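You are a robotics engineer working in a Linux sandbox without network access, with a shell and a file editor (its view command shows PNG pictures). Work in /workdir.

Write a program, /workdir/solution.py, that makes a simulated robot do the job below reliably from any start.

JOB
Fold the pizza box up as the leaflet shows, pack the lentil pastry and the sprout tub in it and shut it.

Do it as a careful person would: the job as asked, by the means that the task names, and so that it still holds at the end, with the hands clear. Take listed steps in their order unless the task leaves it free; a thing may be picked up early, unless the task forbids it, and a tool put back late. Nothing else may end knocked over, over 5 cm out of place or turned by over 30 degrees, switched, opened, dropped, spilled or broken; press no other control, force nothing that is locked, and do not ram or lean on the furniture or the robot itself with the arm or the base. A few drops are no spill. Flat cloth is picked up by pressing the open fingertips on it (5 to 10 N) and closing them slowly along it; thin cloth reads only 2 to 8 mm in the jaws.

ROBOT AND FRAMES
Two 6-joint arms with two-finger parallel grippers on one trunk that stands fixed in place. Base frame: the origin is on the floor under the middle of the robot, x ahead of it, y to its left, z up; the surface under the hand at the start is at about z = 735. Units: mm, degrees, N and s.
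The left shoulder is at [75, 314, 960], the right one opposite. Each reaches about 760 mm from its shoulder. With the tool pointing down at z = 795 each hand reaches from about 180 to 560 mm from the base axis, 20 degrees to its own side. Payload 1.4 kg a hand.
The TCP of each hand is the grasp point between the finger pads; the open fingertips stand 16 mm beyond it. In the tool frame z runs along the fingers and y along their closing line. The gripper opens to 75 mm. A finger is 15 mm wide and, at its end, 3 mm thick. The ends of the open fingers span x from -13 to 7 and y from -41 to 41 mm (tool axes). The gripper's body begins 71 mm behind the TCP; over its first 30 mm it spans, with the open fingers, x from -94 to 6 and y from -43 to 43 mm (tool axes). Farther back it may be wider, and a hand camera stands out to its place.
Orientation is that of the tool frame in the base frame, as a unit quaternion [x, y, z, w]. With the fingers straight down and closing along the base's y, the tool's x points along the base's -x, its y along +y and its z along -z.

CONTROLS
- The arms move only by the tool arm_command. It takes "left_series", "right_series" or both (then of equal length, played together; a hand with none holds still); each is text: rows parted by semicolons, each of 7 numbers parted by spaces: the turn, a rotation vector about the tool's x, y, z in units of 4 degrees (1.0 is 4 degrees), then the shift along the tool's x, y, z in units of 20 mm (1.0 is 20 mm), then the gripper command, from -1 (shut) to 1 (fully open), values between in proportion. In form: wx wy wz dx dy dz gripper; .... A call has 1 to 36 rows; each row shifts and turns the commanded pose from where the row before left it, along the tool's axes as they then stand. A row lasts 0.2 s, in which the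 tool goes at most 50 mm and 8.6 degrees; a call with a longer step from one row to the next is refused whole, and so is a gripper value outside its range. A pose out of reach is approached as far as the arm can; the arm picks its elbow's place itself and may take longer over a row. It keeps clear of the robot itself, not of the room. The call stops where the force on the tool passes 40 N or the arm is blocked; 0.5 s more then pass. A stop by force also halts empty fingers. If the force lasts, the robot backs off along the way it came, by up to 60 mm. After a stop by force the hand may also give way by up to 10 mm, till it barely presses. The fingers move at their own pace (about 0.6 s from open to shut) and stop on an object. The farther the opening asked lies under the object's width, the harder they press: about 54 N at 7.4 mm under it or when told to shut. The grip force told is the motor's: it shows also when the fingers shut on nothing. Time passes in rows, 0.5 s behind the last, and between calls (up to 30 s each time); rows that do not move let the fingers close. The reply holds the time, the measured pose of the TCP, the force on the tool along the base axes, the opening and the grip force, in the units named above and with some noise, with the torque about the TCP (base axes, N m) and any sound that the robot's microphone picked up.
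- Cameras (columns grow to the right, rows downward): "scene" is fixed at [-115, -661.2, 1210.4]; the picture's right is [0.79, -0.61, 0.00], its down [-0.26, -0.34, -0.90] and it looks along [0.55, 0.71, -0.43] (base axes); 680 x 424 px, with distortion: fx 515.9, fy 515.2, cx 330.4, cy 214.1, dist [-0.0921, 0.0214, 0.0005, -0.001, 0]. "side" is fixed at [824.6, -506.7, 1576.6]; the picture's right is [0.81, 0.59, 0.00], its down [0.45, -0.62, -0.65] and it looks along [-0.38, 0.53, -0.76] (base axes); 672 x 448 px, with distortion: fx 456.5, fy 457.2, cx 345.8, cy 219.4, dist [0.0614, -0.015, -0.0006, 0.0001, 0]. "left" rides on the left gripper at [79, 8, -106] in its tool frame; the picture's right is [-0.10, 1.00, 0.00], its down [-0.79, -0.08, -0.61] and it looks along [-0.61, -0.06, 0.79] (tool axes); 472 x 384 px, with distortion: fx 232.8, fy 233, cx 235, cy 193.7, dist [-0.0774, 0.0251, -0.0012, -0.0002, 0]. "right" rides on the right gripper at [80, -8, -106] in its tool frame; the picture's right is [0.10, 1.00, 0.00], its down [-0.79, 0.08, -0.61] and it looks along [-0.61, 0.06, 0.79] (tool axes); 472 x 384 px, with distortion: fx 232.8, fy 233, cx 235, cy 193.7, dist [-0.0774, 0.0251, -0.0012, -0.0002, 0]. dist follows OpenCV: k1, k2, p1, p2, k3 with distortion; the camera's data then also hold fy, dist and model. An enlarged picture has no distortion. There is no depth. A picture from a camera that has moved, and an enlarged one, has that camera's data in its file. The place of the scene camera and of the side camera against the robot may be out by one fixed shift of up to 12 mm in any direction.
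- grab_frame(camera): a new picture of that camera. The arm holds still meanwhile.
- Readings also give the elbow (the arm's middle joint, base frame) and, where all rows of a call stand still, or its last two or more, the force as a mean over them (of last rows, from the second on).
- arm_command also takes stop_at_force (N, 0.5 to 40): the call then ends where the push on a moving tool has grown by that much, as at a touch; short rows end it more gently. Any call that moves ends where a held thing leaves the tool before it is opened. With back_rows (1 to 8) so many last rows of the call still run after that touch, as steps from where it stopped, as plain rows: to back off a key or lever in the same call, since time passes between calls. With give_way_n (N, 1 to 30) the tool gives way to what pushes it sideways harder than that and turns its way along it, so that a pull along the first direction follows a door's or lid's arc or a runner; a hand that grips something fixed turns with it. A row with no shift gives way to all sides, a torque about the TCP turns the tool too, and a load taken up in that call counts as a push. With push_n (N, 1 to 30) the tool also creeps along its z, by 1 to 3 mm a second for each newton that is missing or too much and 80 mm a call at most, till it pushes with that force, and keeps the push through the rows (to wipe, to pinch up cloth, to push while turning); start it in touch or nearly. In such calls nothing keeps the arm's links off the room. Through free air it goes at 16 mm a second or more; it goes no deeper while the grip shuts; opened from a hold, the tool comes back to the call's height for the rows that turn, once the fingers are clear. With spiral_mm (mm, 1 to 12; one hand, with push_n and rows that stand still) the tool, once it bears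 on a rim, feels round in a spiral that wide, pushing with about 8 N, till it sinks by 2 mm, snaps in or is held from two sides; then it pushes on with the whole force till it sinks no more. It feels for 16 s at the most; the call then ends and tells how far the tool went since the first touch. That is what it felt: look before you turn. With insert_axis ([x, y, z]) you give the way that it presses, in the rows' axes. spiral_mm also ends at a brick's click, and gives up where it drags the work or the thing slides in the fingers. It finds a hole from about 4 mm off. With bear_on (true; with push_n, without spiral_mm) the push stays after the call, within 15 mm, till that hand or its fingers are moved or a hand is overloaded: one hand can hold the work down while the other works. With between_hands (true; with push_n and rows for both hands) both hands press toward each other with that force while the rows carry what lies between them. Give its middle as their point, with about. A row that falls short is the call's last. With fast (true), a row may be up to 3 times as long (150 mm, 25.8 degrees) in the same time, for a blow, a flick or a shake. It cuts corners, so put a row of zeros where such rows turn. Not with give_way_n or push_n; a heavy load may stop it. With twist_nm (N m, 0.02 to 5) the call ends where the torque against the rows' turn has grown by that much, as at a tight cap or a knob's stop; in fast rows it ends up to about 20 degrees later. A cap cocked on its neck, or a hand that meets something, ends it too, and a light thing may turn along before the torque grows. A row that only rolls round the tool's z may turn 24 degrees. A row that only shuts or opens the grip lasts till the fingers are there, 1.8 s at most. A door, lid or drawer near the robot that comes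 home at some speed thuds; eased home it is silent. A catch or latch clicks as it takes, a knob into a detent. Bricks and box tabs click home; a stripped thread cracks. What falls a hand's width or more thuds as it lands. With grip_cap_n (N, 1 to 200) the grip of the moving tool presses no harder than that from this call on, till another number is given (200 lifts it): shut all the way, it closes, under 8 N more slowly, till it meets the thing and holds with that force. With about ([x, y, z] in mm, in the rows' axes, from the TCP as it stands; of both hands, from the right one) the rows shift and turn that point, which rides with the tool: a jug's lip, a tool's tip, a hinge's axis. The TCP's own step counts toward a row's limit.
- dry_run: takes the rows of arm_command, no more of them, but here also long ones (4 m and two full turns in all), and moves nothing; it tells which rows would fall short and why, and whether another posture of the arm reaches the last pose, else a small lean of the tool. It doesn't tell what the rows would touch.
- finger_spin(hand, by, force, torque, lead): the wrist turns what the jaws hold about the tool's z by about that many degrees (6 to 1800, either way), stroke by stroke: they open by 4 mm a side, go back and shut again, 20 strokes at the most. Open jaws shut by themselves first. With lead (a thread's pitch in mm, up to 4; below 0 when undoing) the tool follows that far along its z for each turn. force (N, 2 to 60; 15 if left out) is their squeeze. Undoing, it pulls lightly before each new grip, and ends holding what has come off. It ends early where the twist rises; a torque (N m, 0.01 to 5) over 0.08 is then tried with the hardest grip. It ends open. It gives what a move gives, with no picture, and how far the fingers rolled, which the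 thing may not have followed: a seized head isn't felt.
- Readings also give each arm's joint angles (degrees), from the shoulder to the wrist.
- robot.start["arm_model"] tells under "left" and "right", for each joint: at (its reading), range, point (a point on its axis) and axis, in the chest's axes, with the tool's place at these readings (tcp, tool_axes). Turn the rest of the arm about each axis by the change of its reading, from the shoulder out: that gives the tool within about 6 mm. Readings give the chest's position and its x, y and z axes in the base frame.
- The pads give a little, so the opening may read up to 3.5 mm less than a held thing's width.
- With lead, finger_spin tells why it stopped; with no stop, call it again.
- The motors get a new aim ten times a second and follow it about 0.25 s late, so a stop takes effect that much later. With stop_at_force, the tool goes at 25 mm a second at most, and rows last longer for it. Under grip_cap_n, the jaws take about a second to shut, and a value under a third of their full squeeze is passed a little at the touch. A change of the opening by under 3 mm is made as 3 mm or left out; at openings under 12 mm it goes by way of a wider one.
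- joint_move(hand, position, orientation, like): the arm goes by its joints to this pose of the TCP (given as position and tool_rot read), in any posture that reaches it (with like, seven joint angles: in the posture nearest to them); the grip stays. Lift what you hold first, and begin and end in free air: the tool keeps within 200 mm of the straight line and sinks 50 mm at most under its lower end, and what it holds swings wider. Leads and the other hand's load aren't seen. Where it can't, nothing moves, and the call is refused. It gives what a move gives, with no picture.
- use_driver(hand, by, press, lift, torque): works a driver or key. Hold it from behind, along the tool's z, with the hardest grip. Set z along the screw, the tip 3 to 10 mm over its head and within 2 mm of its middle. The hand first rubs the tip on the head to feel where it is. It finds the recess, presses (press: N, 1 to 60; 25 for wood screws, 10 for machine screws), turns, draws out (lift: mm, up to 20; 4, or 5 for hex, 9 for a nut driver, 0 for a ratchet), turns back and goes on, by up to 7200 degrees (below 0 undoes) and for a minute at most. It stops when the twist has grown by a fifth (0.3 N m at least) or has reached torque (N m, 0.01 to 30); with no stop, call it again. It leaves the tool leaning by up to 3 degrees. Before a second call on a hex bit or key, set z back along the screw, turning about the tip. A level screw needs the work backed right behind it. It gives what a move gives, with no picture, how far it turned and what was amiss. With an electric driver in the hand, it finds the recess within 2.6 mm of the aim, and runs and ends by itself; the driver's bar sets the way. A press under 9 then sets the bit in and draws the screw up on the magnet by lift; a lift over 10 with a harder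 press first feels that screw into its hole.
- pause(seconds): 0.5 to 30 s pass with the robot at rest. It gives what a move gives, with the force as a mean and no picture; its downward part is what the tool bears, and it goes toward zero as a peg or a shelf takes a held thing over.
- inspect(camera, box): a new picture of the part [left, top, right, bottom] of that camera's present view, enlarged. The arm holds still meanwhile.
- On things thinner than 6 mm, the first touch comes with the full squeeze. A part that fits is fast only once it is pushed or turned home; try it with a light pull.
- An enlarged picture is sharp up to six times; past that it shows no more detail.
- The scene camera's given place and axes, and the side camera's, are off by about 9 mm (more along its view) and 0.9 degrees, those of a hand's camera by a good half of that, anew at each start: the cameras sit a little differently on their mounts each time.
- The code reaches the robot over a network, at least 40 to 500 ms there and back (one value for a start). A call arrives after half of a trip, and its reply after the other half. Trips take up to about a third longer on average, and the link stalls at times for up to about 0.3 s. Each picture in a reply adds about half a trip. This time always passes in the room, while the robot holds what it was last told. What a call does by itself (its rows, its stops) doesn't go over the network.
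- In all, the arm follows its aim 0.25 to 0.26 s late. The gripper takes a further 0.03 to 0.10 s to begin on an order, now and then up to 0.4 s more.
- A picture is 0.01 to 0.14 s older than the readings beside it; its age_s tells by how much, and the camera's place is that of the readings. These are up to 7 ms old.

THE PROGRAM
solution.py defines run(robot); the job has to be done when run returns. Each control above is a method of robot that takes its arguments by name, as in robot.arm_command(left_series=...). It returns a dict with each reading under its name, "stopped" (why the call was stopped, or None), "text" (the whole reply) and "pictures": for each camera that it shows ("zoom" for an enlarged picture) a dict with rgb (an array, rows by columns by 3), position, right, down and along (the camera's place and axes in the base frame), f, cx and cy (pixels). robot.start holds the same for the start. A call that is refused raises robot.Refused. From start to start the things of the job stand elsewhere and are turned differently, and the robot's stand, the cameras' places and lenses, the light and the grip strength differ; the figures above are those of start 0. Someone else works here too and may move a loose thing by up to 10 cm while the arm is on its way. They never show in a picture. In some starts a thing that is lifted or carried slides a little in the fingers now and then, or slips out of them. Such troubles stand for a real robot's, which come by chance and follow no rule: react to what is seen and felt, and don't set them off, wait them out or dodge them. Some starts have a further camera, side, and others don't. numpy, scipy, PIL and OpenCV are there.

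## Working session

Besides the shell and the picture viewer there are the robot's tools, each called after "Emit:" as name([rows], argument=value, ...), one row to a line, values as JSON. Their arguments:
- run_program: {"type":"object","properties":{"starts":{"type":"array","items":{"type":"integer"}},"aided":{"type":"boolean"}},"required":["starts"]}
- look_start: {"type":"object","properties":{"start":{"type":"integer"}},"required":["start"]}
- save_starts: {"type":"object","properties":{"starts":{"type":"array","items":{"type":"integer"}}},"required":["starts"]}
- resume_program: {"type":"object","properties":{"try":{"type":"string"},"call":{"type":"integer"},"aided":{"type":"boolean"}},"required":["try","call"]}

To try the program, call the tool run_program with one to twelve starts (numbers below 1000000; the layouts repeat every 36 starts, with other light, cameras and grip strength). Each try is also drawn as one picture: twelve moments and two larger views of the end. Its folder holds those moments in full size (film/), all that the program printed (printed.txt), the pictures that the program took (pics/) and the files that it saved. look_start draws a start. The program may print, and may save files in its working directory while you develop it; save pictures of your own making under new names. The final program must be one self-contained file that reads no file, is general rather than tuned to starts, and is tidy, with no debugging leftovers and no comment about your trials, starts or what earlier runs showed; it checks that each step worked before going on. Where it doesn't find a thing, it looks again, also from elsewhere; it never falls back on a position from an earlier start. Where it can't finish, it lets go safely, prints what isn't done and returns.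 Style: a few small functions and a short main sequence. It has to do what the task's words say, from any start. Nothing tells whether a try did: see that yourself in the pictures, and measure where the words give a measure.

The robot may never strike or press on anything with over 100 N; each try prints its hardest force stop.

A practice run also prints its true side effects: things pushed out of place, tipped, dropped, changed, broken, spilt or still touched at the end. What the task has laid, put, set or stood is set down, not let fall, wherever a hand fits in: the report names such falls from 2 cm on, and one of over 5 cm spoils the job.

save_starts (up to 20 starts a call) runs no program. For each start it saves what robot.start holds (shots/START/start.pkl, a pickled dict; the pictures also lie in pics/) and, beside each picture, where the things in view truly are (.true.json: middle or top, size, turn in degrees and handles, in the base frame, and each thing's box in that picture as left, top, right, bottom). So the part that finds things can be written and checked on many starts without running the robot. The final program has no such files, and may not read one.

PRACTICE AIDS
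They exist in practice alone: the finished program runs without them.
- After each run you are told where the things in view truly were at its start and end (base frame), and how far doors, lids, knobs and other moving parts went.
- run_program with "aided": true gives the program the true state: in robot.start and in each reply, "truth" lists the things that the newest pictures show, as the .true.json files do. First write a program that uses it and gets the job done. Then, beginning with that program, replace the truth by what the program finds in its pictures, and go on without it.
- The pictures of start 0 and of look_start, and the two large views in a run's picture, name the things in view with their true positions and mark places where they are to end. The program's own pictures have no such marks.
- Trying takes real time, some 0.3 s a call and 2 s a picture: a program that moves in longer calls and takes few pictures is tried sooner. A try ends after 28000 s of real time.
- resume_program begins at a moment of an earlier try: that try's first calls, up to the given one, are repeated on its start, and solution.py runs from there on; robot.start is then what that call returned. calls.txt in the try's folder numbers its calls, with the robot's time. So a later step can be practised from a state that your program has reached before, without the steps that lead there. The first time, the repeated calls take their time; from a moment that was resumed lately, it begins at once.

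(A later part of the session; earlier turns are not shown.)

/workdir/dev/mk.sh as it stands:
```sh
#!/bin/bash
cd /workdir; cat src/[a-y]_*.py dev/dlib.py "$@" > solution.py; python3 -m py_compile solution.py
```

```bash
cd /workdir; ls; ls src dev; wc -l src/*.py; cat dev/go.sh; cat dev/aid.py; cat dev/dlib.py
```

```text
__pycache__
dev
pics
runs
shots
solution.py
src
start0
dev:
007_start10.pkl
007_start4.pkl
aid.py
capfit.py
dlib.py
e1.py
e10.py
e11.py
e12.py
e13.py
e14.py
e15.py
e16.py
e17.py
e18.py
e19.py
e2.py
e20.py
e21.py
e22.py
e23.py
e24.py
e25.py
e26.py
e3.py
e4.py
e5.py
e6.py
e7.py
e8.py
e9.py
face.py
fkfit.py
fric.py
from.py
geo.py
go.sh
k1.py
kfit.py
kfit2.py
kfit3.py
lay.py
lay2.py
lay3.py
lib0.py
lib1.py
log.sh
m.png
m_left.png
m_right.png
m_scene.png
m_side.png
mk.sh
mock.py
mont.py
old
p1.py
p2.py
p3.py
p4.py
p5.py
p6.py
peek.py
pinch.py
probe.py
probefit.py
q1.py
q2.py
q3.py
q4.py
reach1.py
rect.py
spy.sh
st.py
state.py
summ.py
t1.py
t2.py
t3.py
t4.py
top.py
v0.py
w1.py
w2.py
zz.py

src:
a_geo.py
b_kin.py
c_belief.py
d_vision.py
e_fit.py
f_rig.py
g_look.py
h_fold.py
j_tray.py
k_lid.py
l_food.py
m_main.py
  119 src/a_geo.py
   56 src/b_kin.py
  100 src/c_belief.py
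   53 src/d_vision.py
  116 src/e_fit.py
  194 src/f_rig.py
   31 src/g_look.py
  133 src/h_fold.py
  213 src/j_tray.py
  133 src/k_lid.py
   92 src/l_food.py
  100 src/m_main.py
 1340 total
#!/bin/bash
# go.sh START files... : build and check in the mock
cd /workdir; n=$1; shift; dev/mk.sh "$@" && python3 dev/mock.py $n 2>&1 | tail -4
def find_box(rig): use_truth(rig)
def table_edge(rig): return min(314,rig.robot.truth()[0][0]-195)
def calibrate_fit(rig,h,tips,views):
    if globals().get('MOCK'): return
    b=rig.belief; record(rig,'cal',tips+views); use_truth(rig); ok=find_mount(b,h,tips); out=[]
    for v in views:
        b.expect(h+' slack',0,SLACK); res,i=fit_box(b,v,(40,30,24,24,16,12,8,5,3,3)); out.append('%d/%d'%((res<1.2).sum(),len(res)))
    b.expect(h+' slack',0,SLACK); print('cal',h,ok,*out,b[h+' joints'],b[h+' base'])
def refit(rig,views,expected):
    if globals().get('MOCK'):
        for k,v in expected.items(): rig.belief.expect(k,v,1)
        return
    record(rig,'survey',views,expected=expected); use_truth(rig); print(rig.robot.tag,changes(rig))
def find_food(rig,food,near=None):
    if near is None: rig.park('left')
    v=rig.picture('left'); record(rig,'food',[v],food=food.name,near=near); t=rig.robot.T[food.name]
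    if globals().get('MOCK'): return rig.__dict__.setdefault('mf',{}).get(food.name,(*t['centre'][:2],t['yaw']))
    return (*t['centre'][:2],t['yaw'])
def _mf(rig,food,place,goal,*a,_old=move_food):
    _old(rig,food,place,goal,*a)
    if globals().get('MOCK'): rig.mf[food.name]=goal
_mf.__name__='move_food'; move_food=_mf

# ---- development helpers
import pickle, builtins, time, base64, zlib
np.set_printoptions(precision=1,suppress=True,linewidth=200)
_LOG=open('log.txt','w')
def print(*a,**k): builtins.print(*a,**k,file=_LOG,flush=True)
NAMES={'pizza box right side':'near','pizza box left side':'far','pizza box right front ear':'near front ear','pizza box left front ear':'far front ear','pizza box right back ear':'near back ear','pizza box left back ear':'far back ear','pizza box front wall':'front','pizza box wall top':'top','pizza box inner wall':'inner','pizza box back wall':'back','pizza box lid':'lid','pizza box lid flap':'flap','pizza box right lid wing':'near wing','pizza box left lid wing':'far wing'}
SHORT={k:''.join(w[0] for w in k.split()).upper() if ' ' in k else k for k in NAMES.values()}
CALL0=0; FIRST=0; LASTSTEP=9; AID=True
class Spy:
    def __init__(s,robot):
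        s.r=robot; s.start=robot.start; s.Refused=robot.Refused; s.n=0; s.npic=0; s.f=open('spy.txt','w'); s.data=open('data.pkl','wb'); s.T={}; s.take(robot.start); s.last={}; s.tag=''
    def take(s,r): s.T.update({t['name']:t for t in r.get('truth') or []})
    def truth(s):
        b=s.T.get('pizza box')
        return b and np.array([b['centre'][0],b['centre'][1],(b['yaw']%360)-180]),{NAMES[k]:t['now'] for k,t in s.T.items() if k in NAMES}
    def __getattr__(s,name):
        def f(**kw):
            s.n+=1; r=getattr(s.r,name)(**kw); s.take(r); s.npic+=name in ('grab_frame','inspect')
            keep=[l for l in r['text'].split('\n') if l and not l.startswith(('chest','left_','right_','t:','left joints','right joints','stops so far'))]
            builtins.print(s.n+CALL0,s.tag,name,{k:(v.count(';')+1 if k.endswith('series') else v) for k,v in kw.items()},r.get('t'),[(h[0],r[h+'_position'],r[h+'_force'],r[h+'_opening']) for h in HANDS if h+'_series' in kw],keep if name not in ('grab_frame','inspect') else '',file=s.f,flush=True)
            if name in ('arm_command','pause') and keep: print('  #',s.n+CALL0,' | '.join(keep).replace('the force on the tool passed its limit at','F').replace(' (the readings are from after the stop)','')[:130])
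            return r
        return f
def fmt(v): return '['+','.join('%.0f'%x for x in v)+']'
def changes(rig):
    s=rig.robot; box,A=s.truth(); out=[]
    if box is None: return ''
    if np.abs(box-s.last.get('box',0)).max()>=2.5: out.append(fmt(box)); s.last['box']=box
    for k in CREASES:
        if k in A and abs(A[k]-s.last.get(k,0))>=2.5: out.append('%s:%.0f'%(SHORT[k],A[k])); s.last[k]=A[k]
    return ' '.join(out)
def record(rig,kind,views,**more):
    pickle.dump(dict(kind=kind,tag=rig.robot.tag,call=rig.robot.n+CALL0,x=rig.belief.x.copy(),P=rig.belief.P.astype('f4'),views=[(v.name,v.npic,v.tools) for v in views],truth=rig.robot.truth(),things={k:t for k,t in rig.robot.T.items() if not k.startswith('pizza')},**more),rig.robot.data); rig.robot.data.flush()
def _picture(self,camera,box=None,_old=Rig.picture):
    v=_old(self,camera,box); v.npic=self.robot.npic; v.tools={h:tool_pose(self.now,h) for h in HANDS}; return v
Rig.picture=_picture
def use_truth(rig):
    box,A=rig.robot.truth(); rig.belief.expect('box',box,[.5,.5,.4])
    for k,v in A.items(): rig.belief.expect(k,v,.5)
def _attempt(rig,action,*d,_old=attempt):
    rig.robot.tag=action.__name__+''.join(' %s'%(x.name[-6:] if isinstance(x,Food) else x) for x in d[:1] if action is not drag); tag=rig.robot.tag; r=_old(rig,action,*d); rig.robot.tag=tag; return r
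attempt=_attempt
def save(rig,name):
    lens={c:dict(position=v.pose[:3,3],right=v.pose[:3,0],down=v.pose[:3,1],along=v.pose[:3,2],f=v.focal[0],fy=v.focal[1],cx=v.centre[0],cy=v.centre[1],dist=v.dist,size=v.size) for c,v in rig.lenses.items()}
    extra={k:v for k,v in rig.__dict__.items() if k not in ('robot','now','belief','lenses')}
    pickle.dump((rig.belief.x,rig.belief.P,extra,lens,rig.robot.T,rig.robot.last),open(name+'.pkl','wb')); open('saved.txt','a').write(f'SAVED {name} call {rig.robot.n+CALL0}\n')
def begin(robot):
    rig=Rig(Spy(robot))
    if 'STATE' in globals():
        rig.belief.x,rig.belief.P,extra,lens,rig.robot.T,rig.robot.last=pickle.loads(zlib.decompress(base64.b64decode(STATE))); rig.__dict__.update(extra)
        rig.lenses={c:View(c,{**d,'rgb':np.zeros((d['size'][1],d['size'][0],3),np.uint8)}) for c,d in lens.items()}
    return rig
def run(robot):
    rig=begin(robot); t0=time.time()
    try:
        for k,(_,step) in enumerate(STEPS):
            if FIRST<=k<=LASTSTEP: step(rig); save(rig,'s%d'%(k+1))
        print('DONE',rig.robot.n,'calls','t',rig.now['t'],'real %.0f'%(time.time()-t0))
    except Exception as e:
        if globals().get('MOCK'): raise
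        import traceback; print('FAILED',repr(e),[f.name for f in traceback.extract_tb(e.__traceback__)][1:])
```

```bash
cd /workdir; cat src/a_geo.py src/b_kin.py src/c_belief.py
```

```text
import copy
from collections import namedtuple
from contextlib import suppress
from itertools import product

import cv2
import numpy as np
from scipy.spatial.transform import Rotation

X, Y, Z = np.eye(3)
DOWN = np.diag([-1.0, 1, -1])
TABLE = 735.0
HANDS = ("left", "right")
OTHER = {"left": "right", "right": "left"}


# ---------------------------------------------------------------- geometry

def unit(v):
    v = np.asarray(v, float)
    return v / np.linalg.norm(v, axis=-1, keepdims=True)


def way_of(degrees):
    return np.array([np.cos(np.radians(degrees)), np.sin(np.radians(degrees))])


def heading_of(v):
    return np.degrees(np.arctan2(v[1], v[0]))


def turn(axis, degrees):
    return Rotation.from_rotvec(unit(axis) * np.radians(degrees)).as_matrix()


def rotvec(R):
    return np.degrees(Rotation.from_matrix(R).as_rotvec())


def from_rotvec(degrees):
    return Rotation.from_rotvec(np.radians(degrees)).as_matrix()


def pose(R=np.eye(3), p=(0, 0, 0)):
    T = np.eye(4)
    T[:3, :3], T[:3, 3] = R, p
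    return T


def on_table(x, y, yaw):
    return pose(turn(Z, yaw), (x, y, TABLE))


def inv(T):
    return pose(T[:3, :3].T, -T[:3, :3].T @ T[:3, 3])


def apply(T, points):
    return np.asarray(points, float) @ T[:3, :3].T + T[:3, 3]


def about(point, R):
    return pose(R, point - R @ np.asarray(point, float))


# ---------------------------------------------------------------- the blank
# Box frame: origin under the middle of the base, x to the far side wall, y to the front wall.

CARD = 2.8
SIDE_X, END_Y, EAR_Y, WALL = 86.5, 91.5, 88.3, 48.2
WING_X, WING, LID, FLAP = 82.0, 40.0, 173.0, 39.8
NEAR, FAR = -1, 1
SIDE = {NEAR: "near", FAR: "far"}
FRONT, BACK = 1, -1
END = {FRONT: "front", BACK: "back"}


def blank_panels():
    """name -> parent, a point on its crease, the way it extends from there, its flat outline."""
    def both(half):
        return half + [(-x, y) for x, y in half[::-1]]

    top, lid = END_Y + WALL, -END_Y - WALL
    panels = {
        "base": (None, (0, 0), Y, both([(SIDE_X, -END_Y), (SIDE_X, END_Y)])),
        "front": ("base", (0, END_Y), Y, both([(87.7, END_Y), (87.7, top)])),
        "top": ("front", (0, top), Y, both([(84.3, top), (84.3, 146.4)])),
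        "inner": ("top", (0, 146.4), Y, both([(84.3, 146.4), (81.5, 191.7), (66, 191.7), (63.5, 194.3),
                                              (33, 194.3), (30.5, 191.7)])),
        "back": ("base", (0, -END_Y), -Y, both([(87.3, -END_Y), (87.3, lid)])),
        "lid": ("back", (0, lid), -Y, both([(83.3, lid), (83.3, lid - LID)])),
        "flap": ("lid", (0, lid - LID), -Y, both([(77, lid - LID), (65.5, lid - LID - FLAP)])),
    }
    for s, side in SIDE.items():
        def mirrored(outline):
            return [(s * x, y) for x, y in outline]

        edge = SIDE_X + WALL
        panels[side] = ("base", (s * SIDE_X, 0), s * X,
                        mirrored([(SIDE_X, -EAR_Y), (edge, -EAR_Y), (edge, EAR_Y), (SIDE_X, EAR_Y)]))
        for e, tip in ((FRONT, 147.2), (BACK, 142.7)):
            outline = [(132.7, EAR_Y), (132.7, tip - 20), (122.5, tip), (90.2, tip), (90.2, EAR_Y)]
            panels[f"{side} {END[e]} ear"] = (side, (0, e * EAR_Y), e * Y, mirrored([(x, e * y) for x, y in outline]))
        panels[f"{side} wing"] = ("lid", (s * WING_X, 0), s * X, mirrored([
            (WING_X, -305.5), (122.2, -290.7), (122.2, -189.6), (114.5, -174), (106.5, -161.5), (98.5, -153),
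            (89.5, -147.3), (WING_X, -146)]))
    return panels


PANELS = blank_panels()


def panel_poses(angles):
    """Where each panel's flat outline goes, in the box frame, when the creases stand at these angles."""
    poses = {"base": np.eye(4)}
    for name, (parent, point, way, _) in PANELS.items():
        if parent:
            poses[name] = poses[parent] @ about((*point, CARD / 2), turn(np.cross(way, Z), angles.get(name, 0)))
    return poses


# ---------------------------------------------------------------- the arms' geometry

LIMITS = np.array([[-148, 173], [-88, 118], [2, 175], [-88, 88], [2, 178], [-118, 118]], float)
UPPER_ARM, FOREARM, WRIST, TCP = 264.0, np.array([-60.0, 0, 245]), 74.0, np.array([44.0, 0, 166.3])
STIFFNESS = np.array([3500, 6200, 6200, 400, 280, 150])  # N mm per degree
OPEN = 75.0
MOUNT = {"left": pose(turn(Z, 95.6) @ turn(X, -37.74), (79.5, 7.8, -107.4)),
         "right": pose(turn(Z, 84.4) @ turn(X, -37.74), (79.5, -7.8, -105.8))}


def arm_base(hand):
    sign = 1 if hand == "right" else -1
    return sign, np.array([60.0, -300 * sign, 960])


def arm_frames(hand, q):
    """The frames of the six joints and of the tool."""
    sign, base = arm_base(hand)
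    links = [pose(turn(Z, sign * q[0]), base), pose(turn(Y, q[1]), 20 * X), pose(turn(Y, q[2]), UPPER_ARM * Z),
             pose(turn(Y, q[3]), FOREARM), pose(turn(X, sign * (q[4] - 90)), WRIST * Z),
             pose(turn(Z, sign * q[5])), pose(p=TCP)]
    for i in range(1, len(links)):
        links[i] = links[i - 1] @ links[i]
    return links


def arm_joints(hand, tool):
    """The joint angles for a tool pose, and the room (degrees) left to their limits: below 0 is out of reach."""
    sign, base = arm_base(hand)
    wrist = apply(tool, -TCP) - base
    heading = heading_of(wrist)
    R = turn(Z, -heading) @ tool[:3, :3]
    pitch, lean, roll = np.arctan2(R[0, 2], R[2, 2]), -np.arcsin(np.clip(R[1, 2], -1, 1)), np.arctan2(R[1, 0], R[1, 1])
    out, up = np.hypot(*wrist[:2]) - 20 - WRIST * np.sin(pitch), wrist[2] - WRIST * np.cos(pitch)
    fore = np.linalg.norm(FOREARM)
    cosine = (out ** 2 + up ** 2 - UPPER_ARM ** 2 - fore ** 2) / (2 * UPPER_ARM * fore)
    bend = np.arccos(np.clip(cosine, -1, 1))
    shoulder = np.arctan2(out, up) - np.arctan2(fore * np.sin(bend), UPPER_ARM + fore * np.cos(bend))
    elbow = bend + np.arctan2(-FOREARM[0], FOREARM[2])
    q = np.degrees([0, shoulder, elbow, pitch % (2 * np.pi) - shoulder - elbow, sign * lean, sign * roll])
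    q += [sign * heading, 0, 0, 0, 90, 0]
    stretch = (0.97 - cosine) * 100
    return q, min((q - LIMITS[:, 0]).min(), (LIMITS[:, 1] - q).min(), stretch)


def tool_pose(reply, hand):
    return pose(Rotation.from_quat(reply[hand + "_tool_rot"]).as_matrix(), reply[hand + "_position"])


def bearing(hand, T, point, force):
    """The pose to tell the soft arm so that it stands at T and pushes with this force at that point of the tool."""
    q = arm_joints(hand, T)[0]
    levers = [apply(arm_frames(hand, q + d * 0.01)[-1], point) - apply(T, point) for d in np.eye(6)]
    return arm_frames(hand, q + np.degrees(np.dot(levers, force) / 0.01) / STIFFNESS)[-1]


# ---------------------------------------------------------------- what is known, and how well

CREASES = [name for name in PANELS if name != "base"]
SLACK = np.array([1.0, 1.0, 1.0, 0.3, 0.3, 0.3])


def nudge(x):
    return pose(from_rotvec(x[3:]), x[:3])


class Belief:
    """A Kalman filter over the box, its creases, the arms' reading errors and the cameras' mounts."""

    def __init__(self):
        spreads = {"box": [30, 30, 10], "creases": [0.05] * len(CREASES)}
        for camera in ("scene", "side"):
            spreads[camera] = [9, 9, 9, 0.8, 0.8, 0.8]
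        for hand in HANDS:
            spreads[hand + " joints"] = [1.2, 1.5, 2, 3, 2, 3]
            spreads[hand + " base"] = [10, 8, 8]
            spreads[hand + " slack"] = SLACK
            spreads[hand + " mount"] = [5, 4, 5, 0.5, 0.5, 0.5]
        ends = np.cumsum([len(s) for s in spreads.values()])
        self.at = {name: np.arange(end - len(s), end) for (name, s), end in zip(spreads.items(), ends)}
        self.at.update({name: self.at["creases"][i:i + 1] for i, name in enumerate(CREASES)})
        self.x = np.zeros(ends[-1])
        self.P = np.diag(np.concatenate(list(spreads.values())) ** 2.0)

    def __getitem__(self, name):
        return self.x[self.at[name]]

    def expect(self, name, value, spread):
        """Forget what was known of this part and take it to be `value`, give or take `spread`."""
        i = self.at[name]
        self.x[i] = value
        self.P[i, :] = self.P[:, i] = 0
        self.P[i, i] = np.square(spread)

    def loosen(self, name, spread):
        i = self.at[name]
        self.P[i, i] += np.square(spread)

    def spread(self, name):
        return np.sqrt(np.diag(self.P)[self.at[name]])

    def box(self):
        return on_table(*self["box"])

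    def angle(self, crease):
        return self[crease][0]

    def angles(self):
        return dict(zip(CREASES, self["creases"]))

    def corners(self):
        """The corners of all panels in the base frame."""
        poses = panel_poses(self.angles())
        return np.concatenate([apply(self.box() @ poses[name], np.pad(panel[3], ((0, 0), (0, 1))))
                               for name, panel in PANELS.items()])

    def tool(self, hand, read):
        """Where the tool truly is when it reads like this."""
        q = arm_joints(hand, read)[0]
        T = arm_frames(hand, q + self[hand + " joints"])[-1]
        slack = self[hand + " slack"]
        return pose(from_rotvec(slack[3:]) @ T[:3, :3], T[:3, 3] + self[hand + " base"] + slack[:3])

    def reading(self, hand, tool):
        """What the tool has to read to be truly at this pose, and the room to the joints' limits there."""
        slack = self[hand + " slack"]
        T = pose(from_rotvec(-slack[3:]) @ tool[:3, :3], tool[:3, 3] - self[hand + " base"] - slack[:3])
        q, room = arm_joints(hand, T)
        read = arm_frames(hand, q - self[hand + " joints"])[-1]
        return read, min(room, arm_joints(hand, read)[1])

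    def camera(self, view):
        if view.name not in HANDS:
            return view.pose @ nudge(self[view.name])
        return self.tool(view.name, view.pose @ inv(MOUNT[view.name])) @ self.mount(view.name)

    def mount(self, hand):
        return MOUNT[hand] @ nudge(self[hand + " mount"])

    def slopes(self, f, names):
        """The slopes of f() along the named parts of the state."""
        here = f()
        J = np.zeros((len(here), len(self.x)))
        for i in np.concatenate([self.at[name] for name in names]):
            self.x[i] += 0.01
            J[:, i] = (f() - here) / 0.01
            self.x[i] -= 0.01
        return J

    def correct(self, J, miss, noise):
        K = self.P @ J.T @ np.linalg.inv(J @ self.P @ J.T + np.eye(len(miss)) * np.square(noise))
        self.x += K @ miss
        self.P -= K @ J @ self.P
        self.P = (self.P + self.P.T) / 2
```

```bash
cd /workdir; cat src/d_vision.py src/e_fit.py src/f_rig.py src/g_look.py
```

```text
# ---------------------------------------------------------------- pictures

class View:
    """One picture with its camera's data."""

    def __init__(self, name, picture):
        self.name = name
        self.rgb = cv2.GaussianBlur(picture["rgb"].astype(np.float32), (0, 0), 0.7)
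        self.size = np.array(self.rgb.shape[1::-1])
        axes = np.column_stack([picture[k] for k in ("right", "down", "along")])
        self.pose = pose(Rotation.from_matrix(axes).as_matrix(), picture["position"])
        self.focal = np.array([picture["f"], picture.get("fy", picture["f"])])
        self.centre = np.array([picture["cx"], picture["cy"]])
        self.dist = np.array(picture.get("dist", np.zeros(5)), float)

    def pixels(self, points):
        """Where points, given in the camera's frame, fall in the picture."""
        n = points[..., :2] / np.maximum(points[..., 2:], 1e-3)
        x, y = n[..., :1], n[..., 1:]
        r2 = np.minimum(x * x + y * y, 3.0)
        k1, k2, p1, p2, k3 = self.dist
        skew = np.concatenate([2 * p1 * x * y + p2 * (r2 + 2 * x * x), p1 * (r2 + 2 * y * y) + 2 * p2 * x * y], -1)
        return (n * (1 + k1 * r2 + k2 * r2 ** 2 + k3 * r2 ** 3) + skew) * self.focal + self.centre

    def shows(self, points, border=3):
        uv = self.pixels(points)
        return (points[..., 2] > 15) & (uv >= border).all(-1) & (uv < self.size - border).all(-1)

    def colours(self, uv):
        uv = uv.astype(np.float32)
        return cv2.remap(self.rgb, uv[..., 0], uv[..., 1], cv2.INTER_LINEAR, borderMode=cv2.BORDER_REPLICATE)


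def outline_samples(step=5.0):
    """Points along the cut edges of the blank: panel, place, outward way."""
    outlines = [np.float32(panel[3]) for panel in PANELS.values()]
    found = []
    for k, outline in enumerate(outlines):
        for a, b in zip(outline, np.roll(outline, -1, 0)):
            out = np.sign(cv2.contourArea(outline, True)) * unit(b - a)[::-1] * (1, -1)
            count = int(np.linalg.norm(b - a) / step)
            for p in (a + (b - a) * (i + 0.5) / count for i in range(count)):
                if all(cv2.pointPolygonTest(o, tuple(map(float, p + out)), False) < 0 for o in outlines):
                    found.append((k, *p, *out))
    for x in np.r_[-63:-30:5, 33:66:5]:
        found += [(0, x, 82.3, 0, 1), (0, x, 87.0, 0, -1)]
    found = np.array(found)
    return found[:, 0].astype(int), found[:, 1:3], found[:, 3:]


EDGE_PANEL, EDGE_POINT, EDGE_OUT = outline_samples()


# ---------------------------------------------------------------- fitting the box to a picture

FINGERTIPS = np.array([[5.7, -40.0, 16.5], [5.7, 40.0, 16.5]])
HULLS = [cv2.convexHull(np.float32(panel[3]))[:, 0].astype(float) for panel in PANELS.values()]


def lineage(name):
    return [] if name == "base" else [name] + lineage(PANELS[name][0])


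CARRIES = np.array([[crease in lineage(name) for crease in CREASES] for name in PANELS])


def card_hits(poses, eye, points):
    """For each panel and each ray from the eye through a point: how far along the ray (1 is the point) they meet."""
    hits = np.full((len(poses), len(points)), np.inf)
    for k, (T, hull) in enumerate(zip(poses, HULLS)):
        a, b = apply(inv(T), eye), apply(inv(T), points)
        share = (CARD / 2 - a[2]) / (b[:, 2] - a[2] + 1e-9)
        p = a[:2] + share[:, None] * (b[:, :2] - a[:2])
        sides, to = np.roll(hull, -1, 0) - hull, p[:, None] - hull
        inside = (sides[:, 0] * to[..., 1] - sides[:, 1] * to[..., 0] >= 0).all(1)
        hits[k, inside & (share > 0)] = share[inside & (share > 0)]
    return hits


def edge_points(belief, view):
    """The card's edge points in the camera's frame, with their outward ways, and which of them are in view."""
    poses = np.array(list(panel_poses(belief.angles()).values()))
    seen = inv(belief.camera(view)) @ belief.box()
    eye = inv(seen)[:3, 3]
    T = poses[EDGE_PANEL]
    normal, out = T[:, :3, 2], np.einsum("nij,nj->ni", T[:, :3, :2], EDGE_OUT)
    middle = np.einsum("nij,nj->ni", T[:, :3, :2], EDGE_POINT) + T[:, :3, 3] + normal * CARD / 2
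    points = middle + normal * np.sign(((eye - middle) * normal).sum(1, keepdims=True)) * CARD / 2
    hits = card_hits(poses, eye, points)
    hits[EDGE_PANEL, np.arange(len(points))] = np.inf
    free = (hits.min(0) > 1) & view.shows(apply(seen, points))
    return poses, seen, points, out, np.cross(out, normal), free


def fit_box(belief, view, reach=(24, 24, 16, 12, 8, 5, 3, 3)):
    """Correct the belief so that the card's edges lie on those of the picture."""
    x0, P0 = belief.x.copy(), belief.P.copy()
    parts = ["box"] + [name for name in belief.at if name.startswith(view.name)]
    miss, J, step, i = np.zeros(0), np.zeros((0, len(x0))), np.zeros(len(x0)), np.zeros(0, int)
    for far in reach:
        poses, seen, points, out, along, free = edge_points(belief, view)
        if free.sum() < 10:
            break
        i = np.flatnonzero(free)
        uv = view.pixels(apply(seen, points[i]))
        slope = np.stack([view.pixels(apply(seen, points[i] + d * 0.01)) - uv for d in np.eye(3)], -1) / 0.01
        across = unit(np.einsum("nij,nj->ni", slope, along[i]))[:, ::-1] * (1, -1)
        across *= np.sign((np.einsum("nij,nj->ni", slope, out[i]) * across).sum(1, keepdims=True))
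        pull = np.einsum("ni,nij->nj", across, slope)
        offsets = np.arange(-far - 1, far + 1.01, 0.5)
        colour = view.colours(uv[:, None] + across[:, None] * offsets[:, None])
        blue = colour[..., 2]
        score = (blue[:, :-4] - blue[:, 4:]) / (blue[:, :-4] + 20)
        black = colour.max(-1) < 45
        wide = cv2.dilate(cv2.erode(black.astype(np.uint8), np.ones((1, min(13, 2 * far)))), np.ones((1, 25)))
        score[wide[:, 2:-2] > 0] = 0
        offsets = offsets[2:-2]
        k = np.clip(np.argmax(score * np.exp(-0.5 * (offsets / far) ** 2), 1), 1, len(offsets) - 2)
        a, b, c = (score[np.arange(len(i)), k + d] for d in (-1, 0, 1))
        miss = offsets[k] + 0.5 * np.clip(0.5 * (a - c) / np.minimum(a - 2 * b + c, -1e-6), -1, 1)
        good = b > 0.12

        def moved():
            D = inv(seen) @ inv(belief.camera(view)) @ belief.box()
            return np.r_[D[:3, 3], np.radians(rotvec(D[:3, :3]))]

        J = np.c_[pull, np.cross(points[i], pull)] @ belief.slopes(moved, parts)
        for j, name in enumerate(CREASES):
            _, point, way, _ = PANELS[name]
            swing = np.cross(poses[j + 1, :3, :3] @ np.cross(way, Z), points[i] - apply(poses[j + 1], (*point, CARD / 2)))
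            J[:, belief.at[name][0]] = np.radians((swing * pull).sum(1)) * CARRIES[EDGE_PANEL[i], j]
        J, miss, i = J[good], miss[good], i[good]
        miss, step = miss + J @ (belief.x - x0), belief.x - x0
        for round_ in range(10):
            left = miss - J @ step
            weight = 1 / (1 + (left / max(0.7, far * 0.6 * 0.75 ** round_)) ** 2) ** 2 / max(1.5, far) ** 2
            P = np.linalg.solve(np.eye(len(x0)) + P0 @ (J.T * weight) @ J, P0)
            step = P @ J.T @ (weight * miss)
        belief.x, belief.P = x0 + step, (P + P.T) / 2
    return np.abs(miss - J @ step), i


def fingertip(view, near, half):
    """The top of the dark finger that stands near this pixel, or None."""
    corner = np.maximum(np.round(near).astype(int) - half, 0)
    patch = view.rgb[corner[1]:corner[1] + 2 * half, corner[0]:corner[0] + 2 * half].mean(-1)
    dark, light = np.percentile(patch, 5), np.median(patch[:half // 2])
    blobs = cv2.connectedComponents(np.uint8(patch < (dark + light) / 2))[1]
    finger = np.bincount(blobs[-1], minlength=2)[1:].argmax() + 1
    rows, columns = np.nonzero(blobs == finger)
    if light < dark + 35 or len(rows) < 20 or rows.min() == 0:
        return None
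    return corner + (columns[rows < rows.min() + half / 12].mean(), rows.min() - 0.5)


def find_mount(belief, hand, views):
    """Learn how the hand's camera sits from where these pictures show the open fingertips."""
    def expected():
        return views[0].pixels(apply(inv(belief.mount(hand)), FINGERTIPS)).ravel()

    found = [[fingertip(view, near, 60) for view in views] for near in expected().reshape(2, 2)]
    found = [[tip for tip in tips if tip is not None] for tips in found]
    if not all(found):
        return False
    tips = [sorted(tips, key=lambda tip: tip[1])[len(tips) // 2] for tips in found]
    belief.correct(belief.slopes(expected, [hand + " mount"]), np.ravel(tips) - expected(), 1.0)
    return True


# ---------------------------------------------------------------- moving

TIP = np.array([0, 0, 16.0])
HAND_CORNERS = np.array([(0, -41, 16), (0, 41, 16), (-94, 43, -71), (-94, -43, -71), (6, 43, -71), (6, -43, -71),
                         (100, 0, -106), (-44, 0, -166), (-94, 0, -130)])
TRUNK_X, TRUNK_Z = 190, 915


class Trouble(Exception):
    """The job can't go on."""


def between(A, B, share):
    w = rotvec(B[:3, :3] @ A[:3, :3].T)
    return pose(from_rotvec(w * share) @ A[:3, :3], A[:3, 3] + (B[:3, 3] - A[:3, 3]) * share)


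def gap(A, B):
    """How far apart two poses are: mm, degrees."""
    return np.linalg.norm(B[:3, 3] - A[:3, 3]), np.linalg.norm(rotvec(A[:3, :3].T @ B[:3, :3]))


def shifted(T, by):
    return pose(p=by) @ T


def tip_height(T, opening):
    """How far the lowest corner of the fingertips is above the table."""
    return apply(T, [(x, y * (opening / 2 + 3), TIP[2]) for x in (-6, 6) for y in (-1, 1)])[:, 2].min() - TABLE


def leaning(hand, yaw, out, aside=0):
    """Fingers down, then turned, and leant so that they point away from the robot and toward the other arm."""
    return turn(X, arm_base(hand)[0] * aside) @ turn(Y, -out) @ turn(Z, yaw) @ DOWN


def tip_at(R, point):
    return pose(R, point - R @ TIP)


def looking(hand, eye, target):
    """The tool pose that has the hand's camera at the eye, with the target in the free part of its picture."""
    along = unit(target - eye)
    y = unit(np.cross(X, along))
    R = np.column_stack([np.cross(y, along), y, along]) @ turn(Y, 17)
    return pose(R, eye - R @ MOUNT[hand][:3, 3])


def in_steps(start, path, step):
    """The poses of a path, no more than `step` mm and 7 degrees apart."""
    steps = []
    for A, B in zip([start] + path, path):
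        mm, degrees = gap(A, B)
        count = max(1, int(np.ceil(max(mm / step, degrees / 7))))
        steps += [between(A, B, (i + 1) / count) for i in range(count)]
    return steps


class Rig:
    """The robot, with its newest readings and the poses that its hands were last told."""

    def __init__(self, robot):
        self.robot, self.now, self.belief = robot, robot.start, Belief()
        self.aim = {hand: tool_pose(self.now, hand) for hand in HANDS}
        self.opening = {hand: min(OPEN, self.now[hand + "_opening"]) for hand in HANDS}
        self.lenses = {name: View(name, picture) for name, picture in robot.start["pictures"].items()}
        self.busy = set()  # the hands that are at work on something
        self.top = TABLE  # how high the card may stand
        self.clicks = 0  # how many were heard
        self.home = None  # where the box is worked

    def tool(self, hand):
        """The hand's true pose in the base frame."""
        return self.belief.tool(hand, tool_pose(self.now, hand))

    def told(self, hand):
        return self.belief.tool(hand, self.aim[hand])

    def force(self, hand):
        return np.array(self.now[hand + "_force"])

    def width(self, hand):
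        return self.now[hand + "_opening"]

    def room(self, hand, poses):
        """How freely the arm reaches all of these poses: below 0 it doesn't."""
        corners = np.concatenate([apply(T, HAND_CORNERS) for T in poses])
        trunk = np.maximum(corners[:, 0] - TRUNK_X, corners[:, 2] - TRUNK_Z).min()
        return min(trunk, *(self.belief.reading(hand, T)[1] for T in poses))

    def row(self, hand, T, opening):
        """The row that leads to this true pose; the hand's aim goes along."""
        read = self.belief.reading(hand, T)[0]
        D, self.aim[hand], self.opening[hand] = inv(self.aim[hand]) @ read, read, np.clip(opening, 0, OPEN)
        numbers = *rotvec(D[:3, :3]) / 4, *D[:3, 3] / 20, 2 * self.opening[hand] / OPEN - 1
        return " ".join(f"{v:.5f}" for v in numbers)

    def play(self, tracks, step=30, **options):
        """Lead one or both hands through lists of (true pose, opening), till the end or till they are stopped."""
        steps = {}
        for hand, track in tracks.items():
            before = [self.told(hand)] + [T for T, _ in track]
            steps[hand] = [(U, opening) for A, (B, opening) in zip(before, track) for U in in_steps(A, [B], step)]
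        count = max(map(len, steps.values()))
        for first in range(0, count, 36):
            series = {hand + "_series": ";".join(self.row(hand, *track[min(i, len(track) - 1)])
                                                 for i in range(first, min(first + 36, count)))
                      for hand, track in steps.items()}
            self.now = self.robot.arm_command(**series, **options)
            self.clicks += self.now["text"].count("click")
            if self.now["stopped"]:
                self.aim.update({hand: tool_pose(self.now, hand) for hand in tracks})
                if "force" in self.now["stopped"] and "stop_at_force" not in options:
                    raise Trouble(f"the {' or the '.join(tracks)} hand met too much resistance")
                break

    def move(self, hand, path, opening=None, **options):
        opening = self.opening[hand] if opening is None else opening
        self.play({hand: [(T, opening) for T in path]}, **options)

    def lead(self, hand, track, chunk):
        """Follow a track under load: after every few poses, aim past it by as much as the hand fell short."""
        past = np.zeros(3)
        for first in range(0, len(track), chunk):
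            part = track[first:first + chunk]
            self.play({hand: [(shifted(T, past), opening) for T, opening in part]}, step=10)
            past = np.clip(past + 0.8 * (part[-1][0] - self.tool(hand))[:3, 3], -20, 20)

    def go(self, hand, path, opening=None, step=30):
        """Move through free air and make sure that the hand arrives."""
        for _ in range(4):
            self.move(hand, path, opening, step=step)
            mm, degrees = gap(self.tool(hand), path[-1])
            if mm < 2.2 and degrees < 1.2:
                return
            path, self.aim[hand] = path[-1:], tool_pose(self.now, hand)
        if mm > 6:
            raise Trouble(f"the {hand} hand did not get where it has to go")

    def raised(self, hand, T, height):
        """This pose, lifted till both fingertips are at the height, and drawn in as far as the arm needs."""
        T = shifted(T, Z * max(0, height - tip_height(T, OPEN)))
        tip = apply(T, TIP)
        axis = np.cross(unit((tip - arm_base(hand)[1]) * (1, 1, 0)), Z)
        leant = [about(tip, turn(axis, degrees)) @ T for degrees in sorted(range(-30, 61, 3), key=abs)]
        return next((U for U in leant if self.room(hand, [U]) > 6), T)

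    def travel(self, hand, path, opening):
        """Rise, swing over by the joints to above the path's first pose, and go down along the path."""
        height = max(110, self.top - TABLE + 45)
        self.move(hand, [self.raised(hand, self.told(hand), height)])
        above = self.raised(hand, path[0], height)
        a, b = (arm_joints(hand, T)[0] for T in (self.told(hand), above))
        count = int(np.abs(b - a).max() / 6) + 1
        swing = [arm_frames(hand, a + (b - a) * i / count)[-1] for i in range(1, count + 1)]
        swing = [shifted(T, Z * max(0, TABLE + height - 10 - apply(T, HAND_CORNERS)[:, 2].min())) for T in swing]
        self.go(hand, swing + [above, path[0]], opening, step=40)
        if path[1:]:
            self.go(hand, path[1:], step=10)

    def park(self, hand):
        """Wait in front of the shoulder, with the hand's camera on the box."""
        corners = self.belief.corners()
        eye = 290, {"left": 280, "right": -390}[hand], max(TABLE + 330, self.top + 190)
        T = self.raised(hand, looking(hand, np.array(eye), (corners.min(0) + corners.max(0)) / 2), 0)
        if hand not in self.busy and gap(self.told(hand), T)[0] > 20:
            self.travel(hand, [T], OPEN)

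    def let_go(self, hand):
        """Open the fingers a little and draw the hand back from its work."""
        for _ in range(2):
            if hand in self.busy:
                T, opening = self.tool(hand), self.opening[hand]
                if opening < self.width(hand) - 1:
                    opening = self.width(hand) + 20
                with suppress(Trouble):
                    self.move(hand, [shifted(T, unit(Z - T[:3, 2]) * mm) for mm in (1, 2, 4, 15, 60)], opening,
                              grip_cap_n=200)
                    self.busy.remove(hand)

    def picture(self, camera, box=None):
        if box is None:
            return View(camera, self.robot.grab_frame(camera=camera)["pictures"][camera])
        return View(camera, self.robot.inspect(camera=camera, box=[int(v) for v in box])["pictures"]["zoom"])

    def close_up(self, camera, points):
        """An enlarged picture of the part of the camera's view where these points lie."""
        lens = self.lenses[camera]
        at = self.tool(camera) @ self.belief.mount(camera) if camera in HANDS else self.belief.camera(lens)
        uv = lens.pixels(apply(inv(at), points))
        low = np.clip(uv.min(0) - 20, 0, lens.size - 60)
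        return self.picture(camera, (*low, *np.clip(uv.max(0) + 20, low + 60, lens.size)))


# ---------------------------------------------------------------- looking

def survey(rig, expected=None):
    """Look at the box with every free camera; `expected` names the creases that were worked and their likely angles."""
    expected = expected or {}
    after = copy.deepcopy(rig.belief)
    for name, angle in expected.items():
        after.expect(name, angle, 0)
    corners = np.r_[rig.belief.corners(), after.corners()]
    rig.top = corners[:, 2].max()
    for hand in HANDS:
        rig.park(hand)
    views = [rig.close_up(camera, corners) for camera in rig.lenses if camera not in rig.busy]
    refit(rig, views, expected)
    rig.top = rig.belief.corners()[:, 2].max()


def calibrate(rig, hand):
    """Learn how the hand and its camera truly sit, from pictures of the blank in three postures."""
    rig.park(OTHER[hand])
    sign, shoulder = arm_base(hand)
    tips, views = [], []
    for x, y, z, yaw, out, aside in ((-30, 40, 140, 27, 0, 0), (-20, 40, 90, -17, 16, 16), (-30, 30, 110, 73, -11, 16)):
        spot = apply(rig.belief.box(), (x, -sign * y, z))
        spot[:2] -= unit((spot - shoulder)[:2]) * max(0, np.hypot(*(spot - shoulder)[:2]) - 500)
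        rig.go(hand, [rig.raised(hand, tip_at(leaning(hand, sign * yaw, out, aside), spot), 0)], OPEN)
        tips.append(rig.picture(hand, (125, 90, 345, 255)))
        views.append(rig.picture(hand))
    calibrate_fit(rig, hand, tips, views)
```

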